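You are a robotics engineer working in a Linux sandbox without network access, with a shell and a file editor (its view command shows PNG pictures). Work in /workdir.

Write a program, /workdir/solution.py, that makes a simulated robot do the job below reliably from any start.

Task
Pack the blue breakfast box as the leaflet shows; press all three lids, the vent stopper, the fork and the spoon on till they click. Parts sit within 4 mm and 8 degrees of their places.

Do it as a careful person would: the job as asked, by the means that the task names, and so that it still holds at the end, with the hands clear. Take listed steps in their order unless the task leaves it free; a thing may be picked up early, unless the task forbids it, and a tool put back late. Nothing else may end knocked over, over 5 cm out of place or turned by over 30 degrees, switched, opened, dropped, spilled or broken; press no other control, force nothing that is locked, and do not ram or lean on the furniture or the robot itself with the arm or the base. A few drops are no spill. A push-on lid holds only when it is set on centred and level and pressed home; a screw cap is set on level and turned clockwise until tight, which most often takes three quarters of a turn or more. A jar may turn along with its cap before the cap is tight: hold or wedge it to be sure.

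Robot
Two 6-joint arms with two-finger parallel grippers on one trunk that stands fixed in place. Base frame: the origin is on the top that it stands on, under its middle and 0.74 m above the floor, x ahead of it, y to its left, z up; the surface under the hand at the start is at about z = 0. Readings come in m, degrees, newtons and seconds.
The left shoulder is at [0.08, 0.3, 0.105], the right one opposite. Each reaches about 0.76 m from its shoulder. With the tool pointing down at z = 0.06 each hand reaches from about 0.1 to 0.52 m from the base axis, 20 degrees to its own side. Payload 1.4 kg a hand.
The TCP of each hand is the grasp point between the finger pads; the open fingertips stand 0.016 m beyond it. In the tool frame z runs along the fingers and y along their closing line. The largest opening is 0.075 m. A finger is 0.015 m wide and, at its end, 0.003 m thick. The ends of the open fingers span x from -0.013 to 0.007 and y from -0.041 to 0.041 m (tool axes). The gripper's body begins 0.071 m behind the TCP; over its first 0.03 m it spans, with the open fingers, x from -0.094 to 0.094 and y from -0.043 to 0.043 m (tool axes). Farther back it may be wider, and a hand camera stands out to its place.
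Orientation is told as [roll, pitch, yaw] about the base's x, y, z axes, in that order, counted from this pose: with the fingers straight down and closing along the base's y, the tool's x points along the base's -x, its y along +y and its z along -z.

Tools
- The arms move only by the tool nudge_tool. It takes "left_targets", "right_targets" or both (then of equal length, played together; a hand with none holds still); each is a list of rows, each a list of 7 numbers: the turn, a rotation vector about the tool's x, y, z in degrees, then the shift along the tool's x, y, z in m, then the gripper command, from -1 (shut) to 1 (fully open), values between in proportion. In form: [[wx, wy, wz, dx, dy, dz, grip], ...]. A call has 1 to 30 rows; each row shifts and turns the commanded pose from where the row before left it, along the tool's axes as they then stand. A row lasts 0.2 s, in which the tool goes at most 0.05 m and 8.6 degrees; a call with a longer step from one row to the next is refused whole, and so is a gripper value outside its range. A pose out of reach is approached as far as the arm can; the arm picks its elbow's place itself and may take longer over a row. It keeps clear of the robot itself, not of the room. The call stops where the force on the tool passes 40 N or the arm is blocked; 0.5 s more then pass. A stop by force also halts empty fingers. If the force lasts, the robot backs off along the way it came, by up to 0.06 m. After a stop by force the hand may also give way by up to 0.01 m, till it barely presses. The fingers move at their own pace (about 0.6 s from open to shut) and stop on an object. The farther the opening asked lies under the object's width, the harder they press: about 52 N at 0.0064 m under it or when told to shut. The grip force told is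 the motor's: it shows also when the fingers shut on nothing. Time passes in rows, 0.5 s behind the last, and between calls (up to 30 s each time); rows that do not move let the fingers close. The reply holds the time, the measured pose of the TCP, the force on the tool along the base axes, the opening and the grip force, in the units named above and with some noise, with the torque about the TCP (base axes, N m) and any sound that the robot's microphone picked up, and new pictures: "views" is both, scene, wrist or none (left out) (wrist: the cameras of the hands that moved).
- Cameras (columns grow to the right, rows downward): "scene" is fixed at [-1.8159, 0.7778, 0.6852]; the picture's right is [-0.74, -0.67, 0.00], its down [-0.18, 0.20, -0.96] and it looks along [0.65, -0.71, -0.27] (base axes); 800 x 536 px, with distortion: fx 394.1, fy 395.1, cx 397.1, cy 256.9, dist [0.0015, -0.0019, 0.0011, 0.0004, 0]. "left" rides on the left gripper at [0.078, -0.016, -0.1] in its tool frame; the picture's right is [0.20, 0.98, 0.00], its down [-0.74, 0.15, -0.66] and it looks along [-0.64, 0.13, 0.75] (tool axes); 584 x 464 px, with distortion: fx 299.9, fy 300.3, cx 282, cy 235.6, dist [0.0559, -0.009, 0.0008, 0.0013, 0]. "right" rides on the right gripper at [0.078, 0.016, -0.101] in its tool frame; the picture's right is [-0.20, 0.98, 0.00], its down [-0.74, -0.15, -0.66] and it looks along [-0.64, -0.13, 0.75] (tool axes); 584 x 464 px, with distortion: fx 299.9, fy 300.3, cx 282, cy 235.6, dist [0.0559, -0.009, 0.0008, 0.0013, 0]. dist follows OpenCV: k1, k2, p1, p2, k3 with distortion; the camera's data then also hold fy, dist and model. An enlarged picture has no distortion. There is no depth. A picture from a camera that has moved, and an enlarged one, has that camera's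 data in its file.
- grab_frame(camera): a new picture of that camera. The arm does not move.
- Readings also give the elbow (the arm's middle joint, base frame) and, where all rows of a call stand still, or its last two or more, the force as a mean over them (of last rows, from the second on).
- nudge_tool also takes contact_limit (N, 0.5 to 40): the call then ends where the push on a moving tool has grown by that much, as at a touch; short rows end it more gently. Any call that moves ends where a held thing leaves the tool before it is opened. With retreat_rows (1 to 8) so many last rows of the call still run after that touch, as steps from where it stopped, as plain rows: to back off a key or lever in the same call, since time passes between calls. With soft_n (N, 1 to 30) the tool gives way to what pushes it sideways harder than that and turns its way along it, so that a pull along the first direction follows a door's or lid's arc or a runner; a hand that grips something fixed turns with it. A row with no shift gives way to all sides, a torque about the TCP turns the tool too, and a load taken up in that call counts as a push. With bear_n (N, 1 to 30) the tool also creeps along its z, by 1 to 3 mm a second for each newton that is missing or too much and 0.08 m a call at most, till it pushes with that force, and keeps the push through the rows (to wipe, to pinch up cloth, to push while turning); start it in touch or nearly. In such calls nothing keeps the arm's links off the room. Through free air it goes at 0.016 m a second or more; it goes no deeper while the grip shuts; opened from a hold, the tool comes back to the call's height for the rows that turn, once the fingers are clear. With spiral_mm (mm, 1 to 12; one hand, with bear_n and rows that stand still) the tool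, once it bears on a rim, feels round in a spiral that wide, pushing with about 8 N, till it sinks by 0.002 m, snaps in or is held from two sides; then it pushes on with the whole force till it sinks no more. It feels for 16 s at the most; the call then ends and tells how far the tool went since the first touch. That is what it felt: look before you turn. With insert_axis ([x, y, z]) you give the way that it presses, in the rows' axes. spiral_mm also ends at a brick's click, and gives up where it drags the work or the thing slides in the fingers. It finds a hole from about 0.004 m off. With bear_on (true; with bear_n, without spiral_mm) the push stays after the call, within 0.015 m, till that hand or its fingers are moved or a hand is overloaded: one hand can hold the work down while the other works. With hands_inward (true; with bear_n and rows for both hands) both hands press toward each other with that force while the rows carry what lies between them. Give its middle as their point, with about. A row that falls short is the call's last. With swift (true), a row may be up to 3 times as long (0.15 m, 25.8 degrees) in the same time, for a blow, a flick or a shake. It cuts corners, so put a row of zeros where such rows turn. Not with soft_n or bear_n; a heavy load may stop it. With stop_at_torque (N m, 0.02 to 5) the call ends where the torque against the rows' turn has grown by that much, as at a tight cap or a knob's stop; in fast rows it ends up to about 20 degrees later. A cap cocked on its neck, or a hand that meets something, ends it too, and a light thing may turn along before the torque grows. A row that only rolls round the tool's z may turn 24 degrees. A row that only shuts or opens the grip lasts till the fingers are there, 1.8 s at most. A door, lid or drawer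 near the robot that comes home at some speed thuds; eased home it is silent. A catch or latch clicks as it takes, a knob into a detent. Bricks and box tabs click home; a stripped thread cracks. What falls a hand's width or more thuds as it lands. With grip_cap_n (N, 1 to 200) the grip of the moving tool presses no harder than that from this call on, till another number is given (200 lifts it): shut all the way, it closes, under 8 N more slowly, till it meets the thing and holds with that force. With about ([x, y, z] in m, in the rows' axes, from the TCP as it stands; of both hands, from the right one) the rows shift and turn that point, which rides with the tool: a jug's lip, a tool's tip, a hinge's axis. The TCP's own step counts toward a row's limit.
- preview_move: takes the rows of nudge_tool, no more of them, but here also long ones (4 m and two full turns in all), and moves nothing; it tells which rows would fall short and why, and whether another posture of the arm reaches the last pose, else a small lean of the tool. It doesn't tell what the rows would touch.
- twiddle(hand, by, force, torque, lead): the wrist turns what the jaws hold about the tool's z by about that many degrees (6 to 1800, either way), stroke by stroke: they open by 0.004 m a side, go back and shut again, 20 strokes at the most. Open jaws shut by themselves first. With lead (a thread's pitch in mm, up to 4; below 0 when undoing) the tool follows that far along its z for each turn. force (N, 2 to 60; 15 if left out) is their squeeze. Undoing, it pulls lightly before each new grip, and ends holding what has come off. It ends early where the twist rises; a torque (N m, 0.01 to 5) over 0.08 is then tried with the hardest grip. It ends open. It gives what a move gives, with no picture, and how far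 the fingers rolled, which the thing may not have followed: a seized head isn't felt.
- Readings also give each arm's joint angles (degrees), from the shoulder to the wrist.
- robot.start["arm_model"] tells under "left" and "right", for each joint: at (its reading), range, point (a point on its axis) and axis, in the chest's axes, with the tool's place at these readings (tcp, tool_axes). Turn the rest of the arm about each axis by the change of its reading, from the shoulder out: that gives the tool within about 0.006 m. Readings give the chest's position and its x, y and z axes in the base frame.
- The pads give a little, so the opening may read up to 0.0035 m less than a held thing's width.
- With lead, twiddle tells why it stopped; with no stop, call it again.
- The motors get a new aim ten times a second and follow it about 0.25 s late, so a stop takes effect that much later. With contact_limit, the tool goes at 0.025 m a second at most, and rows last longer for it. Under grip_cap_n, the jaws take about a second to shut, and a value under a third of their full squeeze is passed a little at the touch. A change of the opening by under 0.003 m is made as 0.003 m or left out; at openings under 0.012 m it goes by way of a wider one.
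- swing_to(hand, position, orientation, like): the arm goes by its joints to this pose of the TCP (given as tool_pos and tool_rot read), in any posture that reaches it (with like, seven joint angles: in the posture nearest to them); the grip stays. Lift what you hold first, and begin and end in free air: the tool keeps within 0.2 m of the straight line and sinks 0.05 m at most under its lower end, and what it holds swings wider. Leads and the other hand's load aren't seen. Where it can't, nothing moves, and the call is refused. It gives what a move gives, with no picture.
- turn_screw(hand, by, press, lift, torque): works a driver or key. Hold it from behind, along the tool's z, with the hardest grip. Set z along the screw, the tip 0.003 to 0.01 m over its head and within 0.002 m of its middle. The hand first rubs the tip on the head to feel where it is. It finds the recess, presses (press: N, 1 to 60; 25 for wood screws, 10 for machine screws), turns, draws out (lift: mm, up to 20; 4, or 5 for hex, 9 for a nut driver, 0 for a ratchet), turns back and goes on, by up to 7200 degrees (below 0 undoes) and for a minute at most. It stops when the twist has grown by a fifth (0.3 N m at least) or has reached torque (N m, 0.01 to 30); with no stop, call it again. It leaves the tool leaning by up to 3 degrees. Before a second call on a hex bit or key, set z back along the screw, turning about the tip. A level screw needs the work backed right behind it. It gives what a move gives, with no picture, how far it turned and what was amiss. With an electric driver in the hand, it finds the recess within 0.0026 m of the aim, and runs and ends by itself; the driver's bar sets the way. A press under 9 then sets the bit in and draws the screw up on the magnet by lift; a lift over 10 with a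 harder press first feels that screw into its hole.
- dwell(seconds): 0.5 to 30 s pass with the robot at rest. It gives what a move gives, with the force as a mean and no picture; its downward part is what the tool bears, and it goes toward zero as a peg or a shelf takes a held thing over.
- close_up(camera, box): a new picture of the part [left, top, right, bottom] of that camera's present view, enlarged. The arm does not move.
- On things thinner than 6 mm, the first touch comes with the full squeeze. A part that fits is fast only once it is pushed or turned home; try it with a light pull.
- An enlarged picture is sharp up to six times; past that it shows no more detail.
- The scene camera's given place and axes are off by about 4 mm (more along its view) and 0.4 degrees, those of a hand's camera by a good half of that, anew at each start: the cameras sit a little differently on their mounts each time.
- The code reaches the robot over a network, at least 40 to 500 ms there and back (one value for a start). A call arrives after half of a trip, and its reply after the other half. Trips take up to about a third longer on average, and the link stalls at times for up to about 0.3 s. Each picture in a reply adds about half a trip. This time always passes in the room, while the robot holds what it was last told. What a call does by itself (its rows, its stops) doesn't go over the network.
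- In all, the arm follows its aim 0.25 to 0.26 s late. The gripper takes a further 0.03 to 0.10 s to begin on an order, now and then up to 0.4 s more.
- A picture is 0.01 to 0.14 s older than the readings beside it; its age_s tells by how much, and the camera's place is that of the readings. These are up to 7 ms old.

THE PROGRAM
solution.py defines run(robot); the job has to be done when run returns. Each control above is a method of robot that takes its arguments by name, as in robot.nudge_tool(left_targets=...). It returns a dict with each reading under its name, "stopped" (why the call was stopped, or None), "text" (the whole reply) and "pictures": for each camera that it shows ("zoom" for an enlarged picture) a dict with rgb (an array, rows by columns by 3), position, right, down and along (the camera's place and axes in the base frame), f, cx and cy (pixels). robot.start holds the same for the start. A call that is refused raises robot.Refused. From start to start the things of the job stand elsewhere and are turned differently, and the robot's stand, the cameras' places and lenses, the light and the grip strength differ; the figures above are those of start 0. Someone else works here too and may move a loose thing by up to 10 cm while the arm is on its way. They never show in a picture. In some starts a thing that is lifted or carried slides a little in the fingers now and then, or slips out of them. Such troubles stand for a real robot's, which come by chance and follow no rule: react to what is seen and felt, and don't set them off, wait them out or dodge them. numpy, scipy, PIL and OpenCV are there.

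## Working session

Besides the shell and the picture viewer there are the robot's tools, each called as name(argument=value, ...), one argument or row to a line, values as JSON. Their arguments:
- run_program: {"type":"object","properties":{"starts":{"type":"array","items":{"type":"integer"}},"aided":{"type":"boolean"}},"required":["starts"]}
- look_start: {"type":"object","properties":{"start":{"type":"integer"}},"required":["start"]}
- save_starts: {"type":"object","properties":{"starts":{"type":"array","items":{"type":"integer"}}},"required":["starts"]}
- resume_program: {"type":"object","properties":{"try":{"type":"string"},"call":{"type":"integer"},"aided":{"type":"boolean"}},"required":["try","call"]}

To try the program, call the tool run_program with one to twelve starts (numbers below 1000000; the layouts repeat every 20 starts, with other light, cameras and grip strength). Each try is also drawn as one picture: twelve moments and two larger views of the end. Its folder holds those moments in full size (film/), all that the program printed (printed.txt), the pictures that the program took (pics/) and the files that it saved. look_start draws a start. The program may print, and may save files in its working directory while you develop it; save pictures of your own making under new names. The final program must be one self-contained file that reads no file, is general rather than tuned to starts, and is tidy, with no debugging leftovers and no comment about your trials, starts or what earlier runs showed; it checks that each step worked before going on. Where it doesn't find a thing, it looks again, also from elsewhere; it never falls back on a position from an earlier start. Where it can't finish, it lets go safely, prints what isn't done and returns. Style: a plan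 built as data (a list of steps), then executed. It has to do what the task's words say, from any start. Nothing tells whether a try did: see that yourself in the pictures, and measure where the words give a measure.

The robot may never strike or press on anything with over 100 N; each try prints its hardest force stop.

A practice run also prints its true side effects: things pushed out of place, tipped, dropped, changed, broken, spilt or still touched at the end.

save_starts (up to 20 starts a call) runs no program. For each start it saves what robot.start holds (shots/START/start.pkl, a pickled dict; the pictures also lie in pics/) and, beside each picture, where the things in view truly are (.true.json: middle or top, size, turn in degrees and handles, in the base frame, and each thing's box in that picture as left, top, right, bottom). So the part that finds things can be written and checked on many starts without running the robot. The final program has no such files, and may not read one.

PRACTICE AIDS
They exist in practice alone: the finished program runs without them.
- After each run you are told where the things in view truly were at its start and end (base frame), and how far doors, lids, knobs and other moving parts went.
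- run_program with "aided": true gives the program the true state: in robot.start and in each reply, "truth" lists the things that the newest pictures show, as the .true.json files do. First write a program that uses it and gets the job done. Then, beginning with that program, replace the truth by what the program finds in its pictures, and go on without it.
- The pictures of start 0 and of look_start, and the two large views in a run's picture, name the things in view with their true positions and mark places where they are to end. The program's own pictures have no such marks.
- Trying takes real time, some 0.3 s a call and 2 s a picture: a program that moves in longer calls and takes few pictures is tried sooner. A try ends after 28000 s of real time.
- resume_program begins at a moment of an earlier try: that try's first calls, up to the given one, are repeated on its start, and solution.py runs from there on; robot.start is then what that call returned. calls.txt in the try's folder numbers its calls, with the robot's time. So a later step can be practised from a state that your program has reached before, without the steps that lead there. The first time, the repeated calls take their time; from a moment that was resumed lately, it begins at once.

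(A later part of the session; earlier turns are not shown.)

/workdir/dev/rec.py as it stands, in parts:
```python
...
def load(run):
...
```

```bash
cd /workdir; ./sm runs/041_*
```

```text
== 041_start60 p/sol.py", line 1166, in send
    return self.send(path[np.abs(path - self.aim).sum((1, 2)).argmin():], touching, **options)
           ~~~~~~~~~^^^^^^^^^^^^^^^^^^^^^^^^^^^^^^^^^^^^^^^^^^^^^^^^^^^^^^^^^^^^^^^^^^^^^^^^^^
TypeError: hook.<locals>.logged() takes 2 positional arguments but 3 were given
#99 the red pot is not where it was;#103 found [302.2 266.4 10 ] 0.000422;#242 first sandwich (left, 5.4, relay, 17, 20); refused = not carry.relay and not self.put(carry, step);TypeError: hook.<locals>.logged() takes 2 positional arguments but 3 were given;
   ld:1.1 sd:1.4 rp:1.9 gp:0.7>0.7>0.7 rpl:2.0 gpl:2.0 fs:1.5
== 041_start62 
#96 the red pot is not where it was;#100 found [223.4 220.2 10 ] 0.000571;#197 green pot lid (left, 3.9, relay, 0, 0);#262 the hand is empty;#266 found [339.3 290.4 10 ] 0.000564;
   ld:0.9 sd:1.0 rp:0.3 gp:0.7 rpl:1.4>1.4 gpl:2.2>2.2 fs:0.5>0.5 ss:0.4 s:0.8 f:0.6 s:0.4
== 041_start64 Stopped, as the second sandwich is not to be seen. Not done: second sandwich, red pot lid, green pot lid, first sandwich, box lid, stopper, fork, spoon
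#214 red pot lid (left, 12.3, relay, 40, 40);#221 the fingers did not get round the red pot lid;#234 the fingers did not get round the red pot lid;#283 red pot lid (left, 8.6, relay, 20, 20);#290 the fingers did not get round the red pot lid;#318 the fingers did not get round the red pot lid;#374 red pot lid (left, 11.2, relay, 20, 20);#381 the fingers did not get round the red pot lid;#446 red pot lid (left, 16.8, relay, 40, 40);#453 the fingers did not get round the red pot lid;#485 the fingers did not get round the red pot lid;#535 red pot lid (right, 11.7, relay, 40, 40);#635 the hand is empty;#640 found [306.8 84.9 33.8] 37.5;#649 first sandwich (right, 7.1, relay, 18, 20);#711 the hand is empty;#715 found [449.6 274.2 12.4] 14.1;#722 found [440.2 292.2 -0 ] 0.00201;#728 found [458 257.4 -0 ] 0.00214;
   ld:0.6 sd:1.2 rp:2.0 gp:1.6 rpl:0.7 gpl:0.6 fs:0.2
== 041_start65 
#120 green pot (left, 3.9, relay, 0, 0);#177 the red pot lid is not where it was;#190 found [84.4 151.3 -0 ] 0.000136;#233 green pot lid (left, 3.7, relay, 0, 0);
   ld:0.1 sd:1.0 rp:1.4 gp:0.3>0.3>0.3 rpl:1.3>1.3 gpl:1.9>1.4 fs:0.4>1.3 ss:0.9 s:0.6 f:0.5 s:0.8
== 041_start67 

   ld:1.2 sd:1.8 rp:0.7 gp:1.6 rpl:3.5>3.5>2.1 gpl:2.5>1.6>0.7 fs:1.1>1.1 ss:1.1 s:0.7 f:0.2 s:0.8
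== 041_start68 p/sol.py", line 1166, in send
    return self.send(path[np.abs(path - self.aim).sum((1, 2)).argmin():], touching, **options)
           ~~~~~~~~~^^^^^^^^^^^^^^^^^^^^^^^^^^^^^^^^^^^^^^^^^^^^^^^^^^^^^^^^^^^^^^^^^^^^^^^^^^
TypeError: hook.<locals>.logged() takes 2 positional arguments but 3 were given
#196 green pot lid (left, 4, relay, 0, 0); refused = not carry.relay and not self.put(carry, step);TypeError: hook.<locals>.logged() takes 2 positional arguments but 3 were given;
   ld:1.5 sd:0.3 rp:1.8 gp:0.8>0.8>0.8 rpl:1.2 gpl:2.2 fs:1.8
== 041_start69 p/sol.py", line 1166, in send
    return self.send(path[np.abs(path - self.aim).sum((1, 2)).argmin():], touching, **options)
           ~~~~~~~~~^^^^^^^^^^^^^^^^^^^^^^^^^^^^^^^^^^^^^^^^^^^^^^^^^^^^^^^^^^^^^^^^^^^^^^^^^^
TypeError: hook.<locals>.logged() takes 2 positional arguments but 3 were given
#92 red pot (left, 3.1, relay, 0, 0);#164 red pot lid (left, 3.7, relay, 0, 0);#213 green pot lid (left, 3.8, relay, 0, 0);#234 the green pot lid is not where it was;#240 found [185.2 -40.6 0 ] 0.000824; refused = not carry.relay and not self.put(carry, step);TypeError: hook.<locals>.logged() takes 2 positional arguments but 3 were given;
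   ld:0.7 sd:0.1 rp:0.9 gp:1.3 rpl:0.9 gpl:1.3 fs:1.0
== 041_start70 
#127 green pot (left, 4.4, relay, 6, 20);#147 the green pot is not where it was;#157 found [167.3 35.5 -0 ] 5.03e-05;
   ld:1.3 sd:1.1 rp:1.6 gp:1.6>1.6>1.6 rpl:1.1>1.1 gpl:1.1>1.1 fs:1.1>1.1 ss:0.5 s:0.0 f:1.0 s:0.0
== 041_start71 
#218 green pot lid (left, 3.9, relay, 0, 0);#285 the hand is empty;#289 found [297.8 372 10 ] 0.00133;
   ld:1.1 sd:1.0 rp:1.3 gp:1.2>1.2>1.2 rpl:2.5>2.5>0.3>0.9 gpl:1.3>1.3 fs:1.9>1.3>0.5 ss:2.6 s:0.8 f:0.6 s:0.6
== 041_start72 
#156 the red pot lid is not where it was;#160 found [77.1 92 0 ] 0.0019;
   ld:0.2 sd:1.5 rp:0.5 gp:0.5 rpl:0.5>0.5 gpl:1.5>1.5 fs:0.6>0.6 ss:0.5 s:0.6 f:0.5 s:0.5
== 041_start73 

   ld:0.9 sd:1.1 rp:0.5 gp:1.1 rpl:0.5>0.7 gpl:1.1>0.7 fs:2.1>1.7 ss:2.1 s:0.0 f:1.0 s:0.8
== 041_start77 p/sol.py", line 1166, in send
    return self.send(path[np.abs(path - self.aim).sum((1, 2)).argmin():], touching, **options)
           ~~~~~~~~~^^^^^^^^^^^^^^^^^^^^^^^^^^^^^^^^^^^^^^^^^^^^^^^^^^^^^^^^^^^^^^^^^^^^^^^^^^
TypeError: hook.<locals>.logged() takes 2 positional arguments but 3 were given
#127 green pot (left, 7, relay, 13, 10);#308 the hand is empty;#321 found [84.4 130.3 0 ] 0.000114; refused = not carry.relay and not self.put(carry, step);TypeError: hook.<locals>.logged() takes 2 positional arguments but 3 were given;
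   ld:1.3 sd:1.1 rp:2.5 gp:0.8 rpl:2.5>0.6 gpl:0.7 fs:0.9
```

```bash
cd /workdir; sed -i 's/send(path\[np.abs(path - self.aim).sum((1, 2)).argmin():\], touching, \*\*options)/send(path[np.abs(path - self.aim).sum((1, 2)).argmin():], touching=touching, **options)/' src/h_arm.py; cat > dev/cl.py <<'EOF'
"""cl.py run from to: raw calls"""
import sys,rec,numpy as np
np.set_printoptions(precision=1,suppress=True)
st,calls=rec.load('/workdir/runs/'+sys.argv[1]); a=int(sys.argv[2]); b=int(sys.argv[3]) if len(sys.argv)>3 else len(calls)
if a<0: a+=len(calls)
for i,(n,k,r) in enumerate(calls,1):
    if a<=i<=b and n in('nudge_tool','dwell') and isinstance(r,dict):
        h='left' if 'left_targets' in k else 'right' if 'right_targets' in k else h
        print(i,n[0],h[0],len(k.get(h+'_targets',[])),'t%.1f'%r['t'],np.array(r[h+'_tool_pos'])*1000,np.round(r[h+'_ft_force']),'w%.1f g%.1f'%(r[h+'_width']*1000,r[h+'_gripper_force']),(r['stopped'] or '')[11:62],r.get('heard') or '')
EOF
for s in 60 68 69 77; do echo $s; ./lg 041_start$s | grep -E "held| at |slid" | tail -4; ./py cl.py 041_start$s -8; done; echo; ./py cl.py 041_start62 255 262; ./py cl.py 041_start71 278 285; ./py cl.py 041_start77 300 308
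```

```text
60
#277/87 held first sandwich [0 -0.2 0 -0.2 0 -0.2] m1.00 s199
#277/87 at est(-39.2 -27.6 30.1 -0.2) true(-38.5 -27.6 29 0 t1)
#282/89 held first sandwich [0 -0.3 0 -0.2 0.1 -0.2] m1.00 s174
#282/89 at est(-38.7 -27 20.2 0.4) true(-38.5 -27.6 20 1 t0)
296 n r 2 t583.0 [160.6  22.7  54.7] [0. 1. 2.] w57.8 g0.0  
297 n r 3 t584.3 [160.1  22.   40.5] [-0. -1.  1.] w57.8 g0.0  
298 n r 1 t586.1 [160.5  22.3  40.2] [1. 1. 0.] w42.2 g2.5  
299 n r 1 t587.0 [160.5  22.3  40.2] [-0. -0. -0.] w42.2 g2.4  
300 n r 6 t588.8 [161.1  22.7  98.9] [-1. -0. -3.] w42.2 g2.3  
301 n r 20 t593.7 [329.8  -1.9 108.6] [-5. -6. -3.] w42.2 g1.9  
302 n l 24 t596.1 [172.1 528.8 217.4] [1. 2. 2.] w74.9 g0.1 row 1 (right hand): the held thing left the tool; t 
303 d l 0 t599.3 [172.1 528.8 217.4] [-0.  1.  1.] w74.9 g0.1  
68
#266/80 held first sandwich [0 -0.2 0 -0.2 0 -0.1] m1.00 s192
#266/80 at est(-41.8 -27.8 30.2 0) true(-39.7 -27.6 30 0 t0)
#271/82 held first sandwich [0 -0.1 0 -0.1 0 0] m0.97 s175
#271/82 at est(-38.3 -26.2 20.1 0) true(-36.8 -26.3 20 0 t0)
282 n l 1 t576.8 [485.3 193.   67.6] [-1.  1. -1.] w54.0 g0.1  
283 n l 3 t578.7 [484.6 193.4  54.5] [ 1. -1.  0.] w54.0 g0.1  
284 n l 1 t580.6 [484.2 192.8  53.7] [ 4. -0.  1.] w42.5 g2.2  
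285 n l 1 t581.5 [484.2 192.8  53.7] [ 2. -1.  1.] w42.4 g2.7  
286 n l 6 t583.5 [485.2 193.2 115.4] [-7.  2. -3.] w42.4 g1.9  
287 n l 19 t588.1 [323.4 -44.5 114.6] [-2.  4. -3.] w42.5 g2.5  
288 n r 30 t594.9 [ 260.1 -436.3  208.7] [-0.  1. -1.] w75.0 g0.0 row 17 (left hand): the held thing left the tool; t 
289 d r 0 t598.2 [ 260.1 -436.3  208.7] [ 0. -0. -1.] w75.0 g0.0  
69
#303/89 held first sandwich [0 -0.1 0 -0.1 0 -0.1] m0.98 s165
#303/89 at est(-39.9 -26.5 30.6 -0.1) true(-38.6 -27.5 31 0 t1)
#308/91 held first sandwich [0 -0.2 0 -0.1 0 -0.1] m1.00 s144
#308/91 at est(-37.9 -27.2 20.2 0.4) true(-36.7 -27.7 20 0 t1)
321 n l 2 t623.9 [139.1 146.8  57.6] [-0. -0. -0.] w57.1 g0.1  
322 n l 3 t625.5 [138.4 147.4  43.8] [-1. -1.  1.] w57.1 g0.1  
323 n l 1 t627.1 [138.7 147.4  43.7] [-0. -1.  0.] w42.5 g1.6  
324 n l 1 t627.8 [138.7 147.4  43.7] [-0. -0. -0.] w42.5 g1.8  
325 n l 6 t629.6 [140.3 148.7 102.8] [-0.  2. -3.] w42.5 g1.6  
326 n l 28 t635.8 [355.4 -43.3 114.6] [-5.  5. -4.] w42.5 g1.9  
327 n r 15 t640.5 [ 256.5 -389.5  232.3] [-0.  0. -0.] w75.1 g0.0 row 6 (left hand): the held thing left the tool; th 
328 d r 0 t643.5 [ 256.5 -389.5  232.3] [1. 0. 1.] w75.1 g0.1  
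77
#283/81 held first sandwich [0 0.1 0 -0.1 0 -0.2] m0.97 s195
#283/81 at est(-37.5 -26.8 31.3 -0.1) true(-36.6 -27 31 0 t0)
#288/83 held first sandwich [0 -0.1 0 -0.1 0 -0.1] m1.00 s168
#288/83 at est(-37.3 -26.9 20.3 0.2) true(-36.6 -27 20 1 t0)
335 n r 2 t649.9 [ 83.4 141.3  61.5] [-0.  1.  0.] w54.0 g0.1  
336 n r 3 t652.1 [ 83.4 142.1  46.4] [-0. -6. -1.] w54.0 g0.1  
337 n r 1 t653.7 [ 83.4 142.4  47.2] [-1. -1.  0.] w41.6 g2.6  
338 n r 1 t654.5 [ 83.4 142.4  47.2] [-1. -1. -0.] w41.6 g2.1  
339 n r 6 t656.2 [ 82.3 139.5 105.7] [-0. -1. -3.] w41.4 g1.8  
340 n r 30 t663.7 [248.8  39.9 109.4] [-0.  1. -1.] w41.6 g2.5  
341 n r 13 t667.0 [322.2  -8.1 112.3] [2. 3. 1.] w41.0 g13.2  
342 n l 30 t669.1 [168.9 531.9 220. ] [ 0. -0. -1.] w74.8 g0.0 row 1 (right hand): the held thing left the tool; t 
343 d l 0 t672.2 [168.8 531.9 220. ] [-1. -2. -1.] w74.8 g0.1  

255 n l 2 t578.0 [331.1 289.7  61.7] [-0. -1.  2.] w56.0 g0.1  
256 n l 3 t579.5 [330.5 289.9  48.3] [-0. -1.  2.] w56.0 g0.1  
257 n l 1 t581.6 [331.1 290.   47.9] [0. 0. 2.] w40.5 g1.6  
258 n l 1 t582.7 [331.1 290.   47.8] [ 1. -0.  2.] w40.5 g1.3  
259 n l 6 t584.7 [332.5 290.  105.7] [-0.  0. -2.] w40.3 g0.2  
260 n l 25 t586.3 [330.5 290.1 110.5] [1. 1. 0.] w21.1 g0.0 row 1 (left hand): the held thing left the tool; th 
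261 d l 0 t589.6 [330.4 289.8 110.4] [ 0. -1.  1.] w0.4 g0.1  
262 n l 6 t591.7 [330.6 290.1 170. ] [-2.  0. -2.] w0.4 g0.0  
279 n l 2 t599.4 [275.8 371.3  59.7] [ 1. -0.  1.] w55.8 g0.0  
280 n l 3 t600.9 [275.7 371.8  46.4] [4. 0. 1.] w55.8 g0.2  
281 n l 1 t602.8 [276.2 371.7  46.3] [-0.  0.  0.] w40.6 g1.6  
282 n l 1 t603.8 [276.2 371.7  46.3] [-0. -1.  0.] w40.6 g1.8  
283 n l 6 t606.2 [276.5 372.5 103.9] [-0. -0.  0.] w22.6 g0.0 row 6 (left hand): the held thing left the tool; th 
284 d l 0 t609.4 [276.4 372.7 103.9] [ 1.  0. -0.] w0.0 g15.5  
285 n l 6 t611.5 [277.5 372.2 163.9] [-3. -1. -3.] w0.0 g16.0  
300 n r 6 t567.5 [ 84.6 137.9  67.2] [1. 1. 0.] w56.0 g0.0  
302 n r 2 t568.6 [ 81.4 138.2  59.5] [ 1.  3. -0.] w56.0 g0.1  
303 n r 3 t569.8 [ 82.7 139.6  49.3] [-1. -1.  1.] w56.0 g0.1  
304 n r 1 t571.3 [ 83.5 139.3  47.8] [-0. -1.  0.] w41.2 g1.5  
305 n r 1 t572.1 [ 83.5 139.3  47.8] [-0.  0.  0.] w41.2 g2.0  
306 n r 6 t574.0 [ 83.5 139.3 107.5] [-0.  1. -0.] w37.2 g0.0 row 6 (right hand): the held thing left the tool; t 
307 d r 0 t577.0 [ 83.2 139.3 107.1] [-0.  1.  1.] w0.0 g23.0  
308 n r 3 t578.3 [ 84.  139.7 132.2] [-2. -8. -4.] w0.0 g22.8  
```

```bash
cd /workdir; ls; wc -l src/*; cat src/h_arm.py
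```

```text
dev
lg
mont.py
nl
pics
py
runs
shots
sm
solution.py
src
src_bak_020
src_bak_040
start0
tab.py
v
   114 src/a_geom.py
   116 src/b_chain.py
   113 src/c_shape.py
   157 src/d_parts.py
    33 src/d_tint.py
   159 src/e_view.py
    84 src/f_calib.py
   272 src/g_world.py
   230 src/h_arm.py
   184 src/i_holds.py
   452 src/j_skills.py
    67 src/k_plan.py
  1981 total


# -------------------------------------------------------------------- moving

OPEN = 0.075
FINGER_SKIN = FINGERS[0].skin(3 * MM)
BODY_SKIN = np.vstack([PALM.skin(15 * MM), BRACKET.skin(15 * MM)])
LINK_SKIN = LINK.skin(30 * MM)
CARRY = np.radians([-18, 100, 84])
MIRROR = {'left': np.ones(6), 'right': np.array([-1, 1, 1, 1, -1, -1])}


def gaps(points, shapes, limit, table=True):
    """For each set of points, its least distance from the table and the shapes, up to a limit."""
    least = np.minimum(points[..., 2] + (not table), limit)
    low, high = points.min((0, 1)) - limit, points.max((0, 1)) + limit
    for shape, T in shapes:
        corners = apply(T, shape.corners)
        if (corners.min(0) < high).all() and (corners.max(0) > low).all():
            local = apply(inverse(T), points)
            near = ((local > shape.low - limit) & (local < shape.high + limit)).all(-1)
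            least[near] = np.minimum(least[near], shape.distance(local[near]))
    return least.min(1)


class Arm:
    """One arm. Poses are true poses of the tool, as the calibrated model gives them."""

    def __init__(self, robot, hand):
        self.robot, self.hand = robot, hand
        self.model = Model(robot.start, hand)
        self.reply = robot.start
        self.aim, self.opening = read_pose(robot.start, hand), OPEN
        self.held, self.in_hand, self.gripped, self.snapped = None, None, 0.0, False
        picture = robot.start['pictures'][hand]
        self.size, self.f = np.array(picture['rgb'].shape[1::-1]), picture['f']

    def reading(self, name):
        return self.reply[f'{self.hand}_{name}']

    @property
    def q(self):
        return self.model.chain.solve(read_pose(self.reply, self.hand))

    @property
    def tool(self):
        return self.model.tool(self.q)

    @cached_property
    def stances(self):
        """Many postures with the hand over the table, and the camera's pose in each."""
        low, high = np.radians([(-100, -60, 45, 120, -70, -110), (70, 50, 150, 200, 70, 110)])
        q = np.random.default_rng(0).uniform(low, high, (300000, 6)) * MIRROR[self.hand]
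        q[:, 3] -= q[:, 1] + q[:, 2]
        wrists = self.model.chain.frames(q)[3][:, :3, 3] - self.model.chain.base
        q = q[(self.margin(q) > 4 * DEG) & (wrists[:, 0] * np.cos(q[:, 0]) + wrists[:, 1] * np.sin(q[:, 0]) > 0.08)]
        tools = self.model.tool(q)
        high = tools[:, 2, 3] > 0.09
        return q[high], tools[high] @ self.model.mount

    def links(self, q):
        """The poses of the pieces that make up the arm from the shoulder to the wrist."""
        shoulder, elbow, end = (self.model.foot @ T for T in self.model.chain.frames(q)[:3])
        return [shoulder @ shift(z=0.15), elbow, elbow @ shift(z=0.14), end @ shift(z=-0.02)]

    def shapes(self, q=None):
        """The shapes of the arm and its load, now or in the posture q."""
        q = self.q if q is None else q
        tool = self.model.tool(q)
        load = [(self.held.kind.shape, tool @ self.in_hand)] if self.held else []
        return hand_shapes(tool, self.reading('width')) + [(BRACKET, tool)] + [(LINK, T) for T in self.links(q)] + load

    def skin(self, q, opening, load=()):
        """Points on the arm, and on its load, for each posture."""
        tool, finger = self.model.tool(q), FINGER_SKIN + np.multiply.outer(opening, [[0, 0.5, 0]])
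        hand = [apply(tool, points) for points in (finger, finger * [1, -1, 1], BODY_SKIN, *load)]
        return np.concatenate(hand + [apply(T, LINK_SKIN) for T in self.links(q)], axis=1)

    def margin(self, q):
        """How far the joints are from their limits, and the elbow from straight."""
        low, high = self.model.chain.limits.T
        straight = q[..., 2] - self.model.chain.crank - 20 * DEG
        return np.nan_to_num(np.minimum(np.minimum(q - low, high - q).min(-1), straight), nan=-1)

    def grips(self, kind, width):
        """Whether the shut fingers have stopped on something about as wide as this."""
        return -4 * MM < width - self.reading('width') < min((kind.give + 4) * MM, 0.7 * width)

    def send(self, path, touching=False, **options):
        """Leads the tool through read poses; gives why it was stopped, if it was.

        In free air the steps count from where the tool is, which makes up for its sag;
        in touch they count from where it was last aimed.
        """
        rows, last = [], self.aim if touching else read_pose(self.reply, self.hand)
        for T in path:
            whole = twist(inverse(last) @ T)
            count = int(max(norm(whole[:3]) / (8 * DEG), norm(whole[3:]) / 0.045)) + 1
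            for i in range(count):
                step = twist(inverse(untwist(whole * i / count)) @ untwist(whole * (i + 1) / count))
                rows.append([*np.degrees(step[:3]).tolist(), *step[3:].tolist(), 2 * min(self.opening / OPEN, 1) - 1])
            last = T
        for i in range(0, len(rows), 30):
            self.reply = self.robot.nudge_tool(**{self.hand + '_targets': rows[i:i + 30]}, **options)
            self.snapped |= any(word in str(self.reply.get('heard')) for word in ('snap', 'click'))
            stopped = self.reply['stopped']
            self.aim = read_pose(self.reply, self.hand) if stopped else last
            slipped = 'left the tool' in str(stopped)
            if slipped:
                self.reply = self.robot.dwell(seconds=2.5)
            if self.held:
                self.held.pose = self.tool @ self.in_hand
                if self.reading('width') < 0.3 * self.gripped:
                    self.held.lost, self.held = True, None
                    self.rise(HOVER)
                    raise Setback('the hand is empty')
            if slipped:
                return self.send(path[np.abs(path - self.aim).sum((1, 2)).argmin():], touching=touching, **options)
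            if stopped:
                return stopped

    def follow(self, joints, **options):
        if (self.margin(joints) < -15 * DEG).any():
            raise Setback('a pose is out of reach')
        return self.send(self.model.chain.forward(joints), **options)

    def grip(self, opening, **options):
        self.opening = opening
        return self.send([self.aim], touching=True, **options)

    def height_over(self, T):
        return self.tool[2, 3] - T[2, 3]

    def plumb(self, T, step=5 * MM, **options):
        """Moves the tool onto the vertical through T, and then along it to T."""
        height = self.height_over(T)
        heights = np.linspace(height, 0, int(abs(height) / step) + 2)[1:]
        return self.follow(self.model.joints(np.array([shift(z=z) @ T for z in heights])), **options)

    def above(self, T, height):
        """The pose T lifted by this height, or as far as the joints let it."""
        poses = np.array([shift(z=z) @ T for z in np.arange(height, -5 * MM, -5 * MM).clip(0)])
        return poses[np.argmax(np.r_[self.margin(self.model.joints(poses[:-1])) > 0, True])]

    def rise(self, height):
        self.plumb(self.above(self.tool, max(height, 1 * MM)), 12 * MM)

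    def lower(self, T, *pauses):
        """Lowers the tool gently onto T, setting it in line at each pause; gives how far above T it ends.

        Friction can stop the arm too, so a stop counts only if a short push gets no further.
        """
        for pause in [p for p in pauses if p < self.height_over(T) - 1 * MM] + [0]:
            goal = shift(z=pause) @ T
            while self.plumb(goal, contact_limit=15) and self.height_over(goal) > 2 * MM:
                before = self.height_over(goal)
                self.plumb(shift(z=max(before - 6 * MM, 0)) @ goal)
                if before - self.height_over(goal) < 2.5 * MM or self.height_over(goal) < 2 * MM:
                    break
            if self.height_over(goal) > 3 * MM:
                self.ease()
                break
        return self.height_over(T)

    def press(self):
        """Pushes the load straight down, harder and harder, until it snaps in."""
        q, chain, aim = self.q, self.model.chain, self.aim
        wind_up = chain.wind_up(q, self.in_hand[:3, 3])
        for force in range(10, 71, 5):
            if self.snapped or self.send([chain.forward(q + force * wind_up)] * 2, touching=True):
                break
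            note('press', force, twist(inverse(chain.forward(q)) @ chain.forward(self.q)))
            if self.reading('ft_force')[2] > 36:
                break
        self.ease()

    def ease(self):
        """Takes the push off."""
        self.send([read_pose(self.reply, self.hand)] * 2, touching=True)

    def roomiest(self, T, width, shapes):
        """The opening at which the fingers, with the tool at T, are farthest from both a part and the shapes."""
        plays = np.arange(1.5, 7, 0.5) * MM
        fingers = np.array([FINGER_SKIN + [0, width / 2 + play, 0] for play in plays])
        room = gaps(apply(T, np.concatenate([fingers, fingers * [1, -1, 1]], axis=1)), shapes, 8 * MM, table=False)
        return max(width + 2 * plays[np.minimum(room, plays).argmax()], 12.5 * MM)

    def lifted(self, q, share):
        """The posture q with the hand drawn up and in."""
        return np.r_[q[0], q[1:4] + share * (CARRY - q[1:4]), q[4:]]

    def route(self, goal, shapes):
        """A way through joint space that keeps clear of the shapes, lifted as far as that takes."""
        load = [apply(self.in_hand, self.held.kind.shape.skin(10 * MM))] if self.held else []
        start, pace, routes = self.q, 0.05 if self.held else 0.09, []
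        for lift in (0, 0.1, 0.2, 0.35, 0.6, 1):
            corners = [start, self.lifted(start, lift), self.lifted(goal, lift), goal]
            path = np.vstack([np.linspace(a, b, int(np.abs(b - a).max() / pace) + 2)[1:]
                              for a, b in zip(corners, corners[1:]) if (a != b).any()])
            room = gaps(self.skin(np.vstack([start, path]), max(self.opening, self.reading('width')), load), shapes, 30 * MM)
            steps = np.arange(len(room))
            wanted = np.minimum(np.minimum(room[0] + 4 * MM * steps, room[-1] + 4 * MM * steps[::-1]), 28 * MM)
            routes.append(((room - wanted).min() + 3 * MM, path))
            if routes[-1][0] > 0:
                return path
        return max(routes, key=lambda route: route[0])[1]

    def allows(self, T):
        """Whether the robot, which keeps a wide berth of itself, lets the tool come down on T."""
        joints = self.model.joints(np.array([self.above(T, HOVER), self.above(T, HOVER / 2), shift(z=-4 * MM) @ T]))
        poses = self.model.chain.forward(np.vstack([np.linspace(self.q, self.lifted(joints[0], 0.5), 6), joints]))
        rows = [[*np.degrees(step[:3]).tolist(), *step[3:].tolist(), 1] for step in map(twist, inverse(poses[:-1]) @ poses[1:])]
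        try:
            short = re.search(r'short: row ([\d, ]+)', self.robot.preview_move(**{self.hand + '_targets': rows})['text'])
        except self.robot.Refused:
            return True
        note('allows', self.hand, T[:3, 3] * 1000, short and short.string[:150])
        return not short or int(short[1].split(',')[-1]) < len(rows) - 2

    def look(self, points=None):
        """A picture, enlarged to the points if there are any."""
        low, high = np.zeros(2), self.size
        if points is not None:
            local = apply(inverse(self.tool @ self.model.mount), points)
            pixels = local[:, :2] / local[:, 2:].clip(1e-3) * self.f + self.size / 2
            half = self.size * np.clip((np.ptp(pixels, axis=0) / self.size).max() / 2 + 0.06, 0.15, 0.5)
            middle = np.clip((pixels.min(0) + pixels.max(0)) / 2, half, self.size - half)
            low, high = middle - half, middle + half
        picture = self.robot.close_up(camera=self.hand, box=np.r_[low, high].astype(int).tolist())['pictures']['zoom']
        return View(self.model, self.q, self.reading('width'), picture)
```

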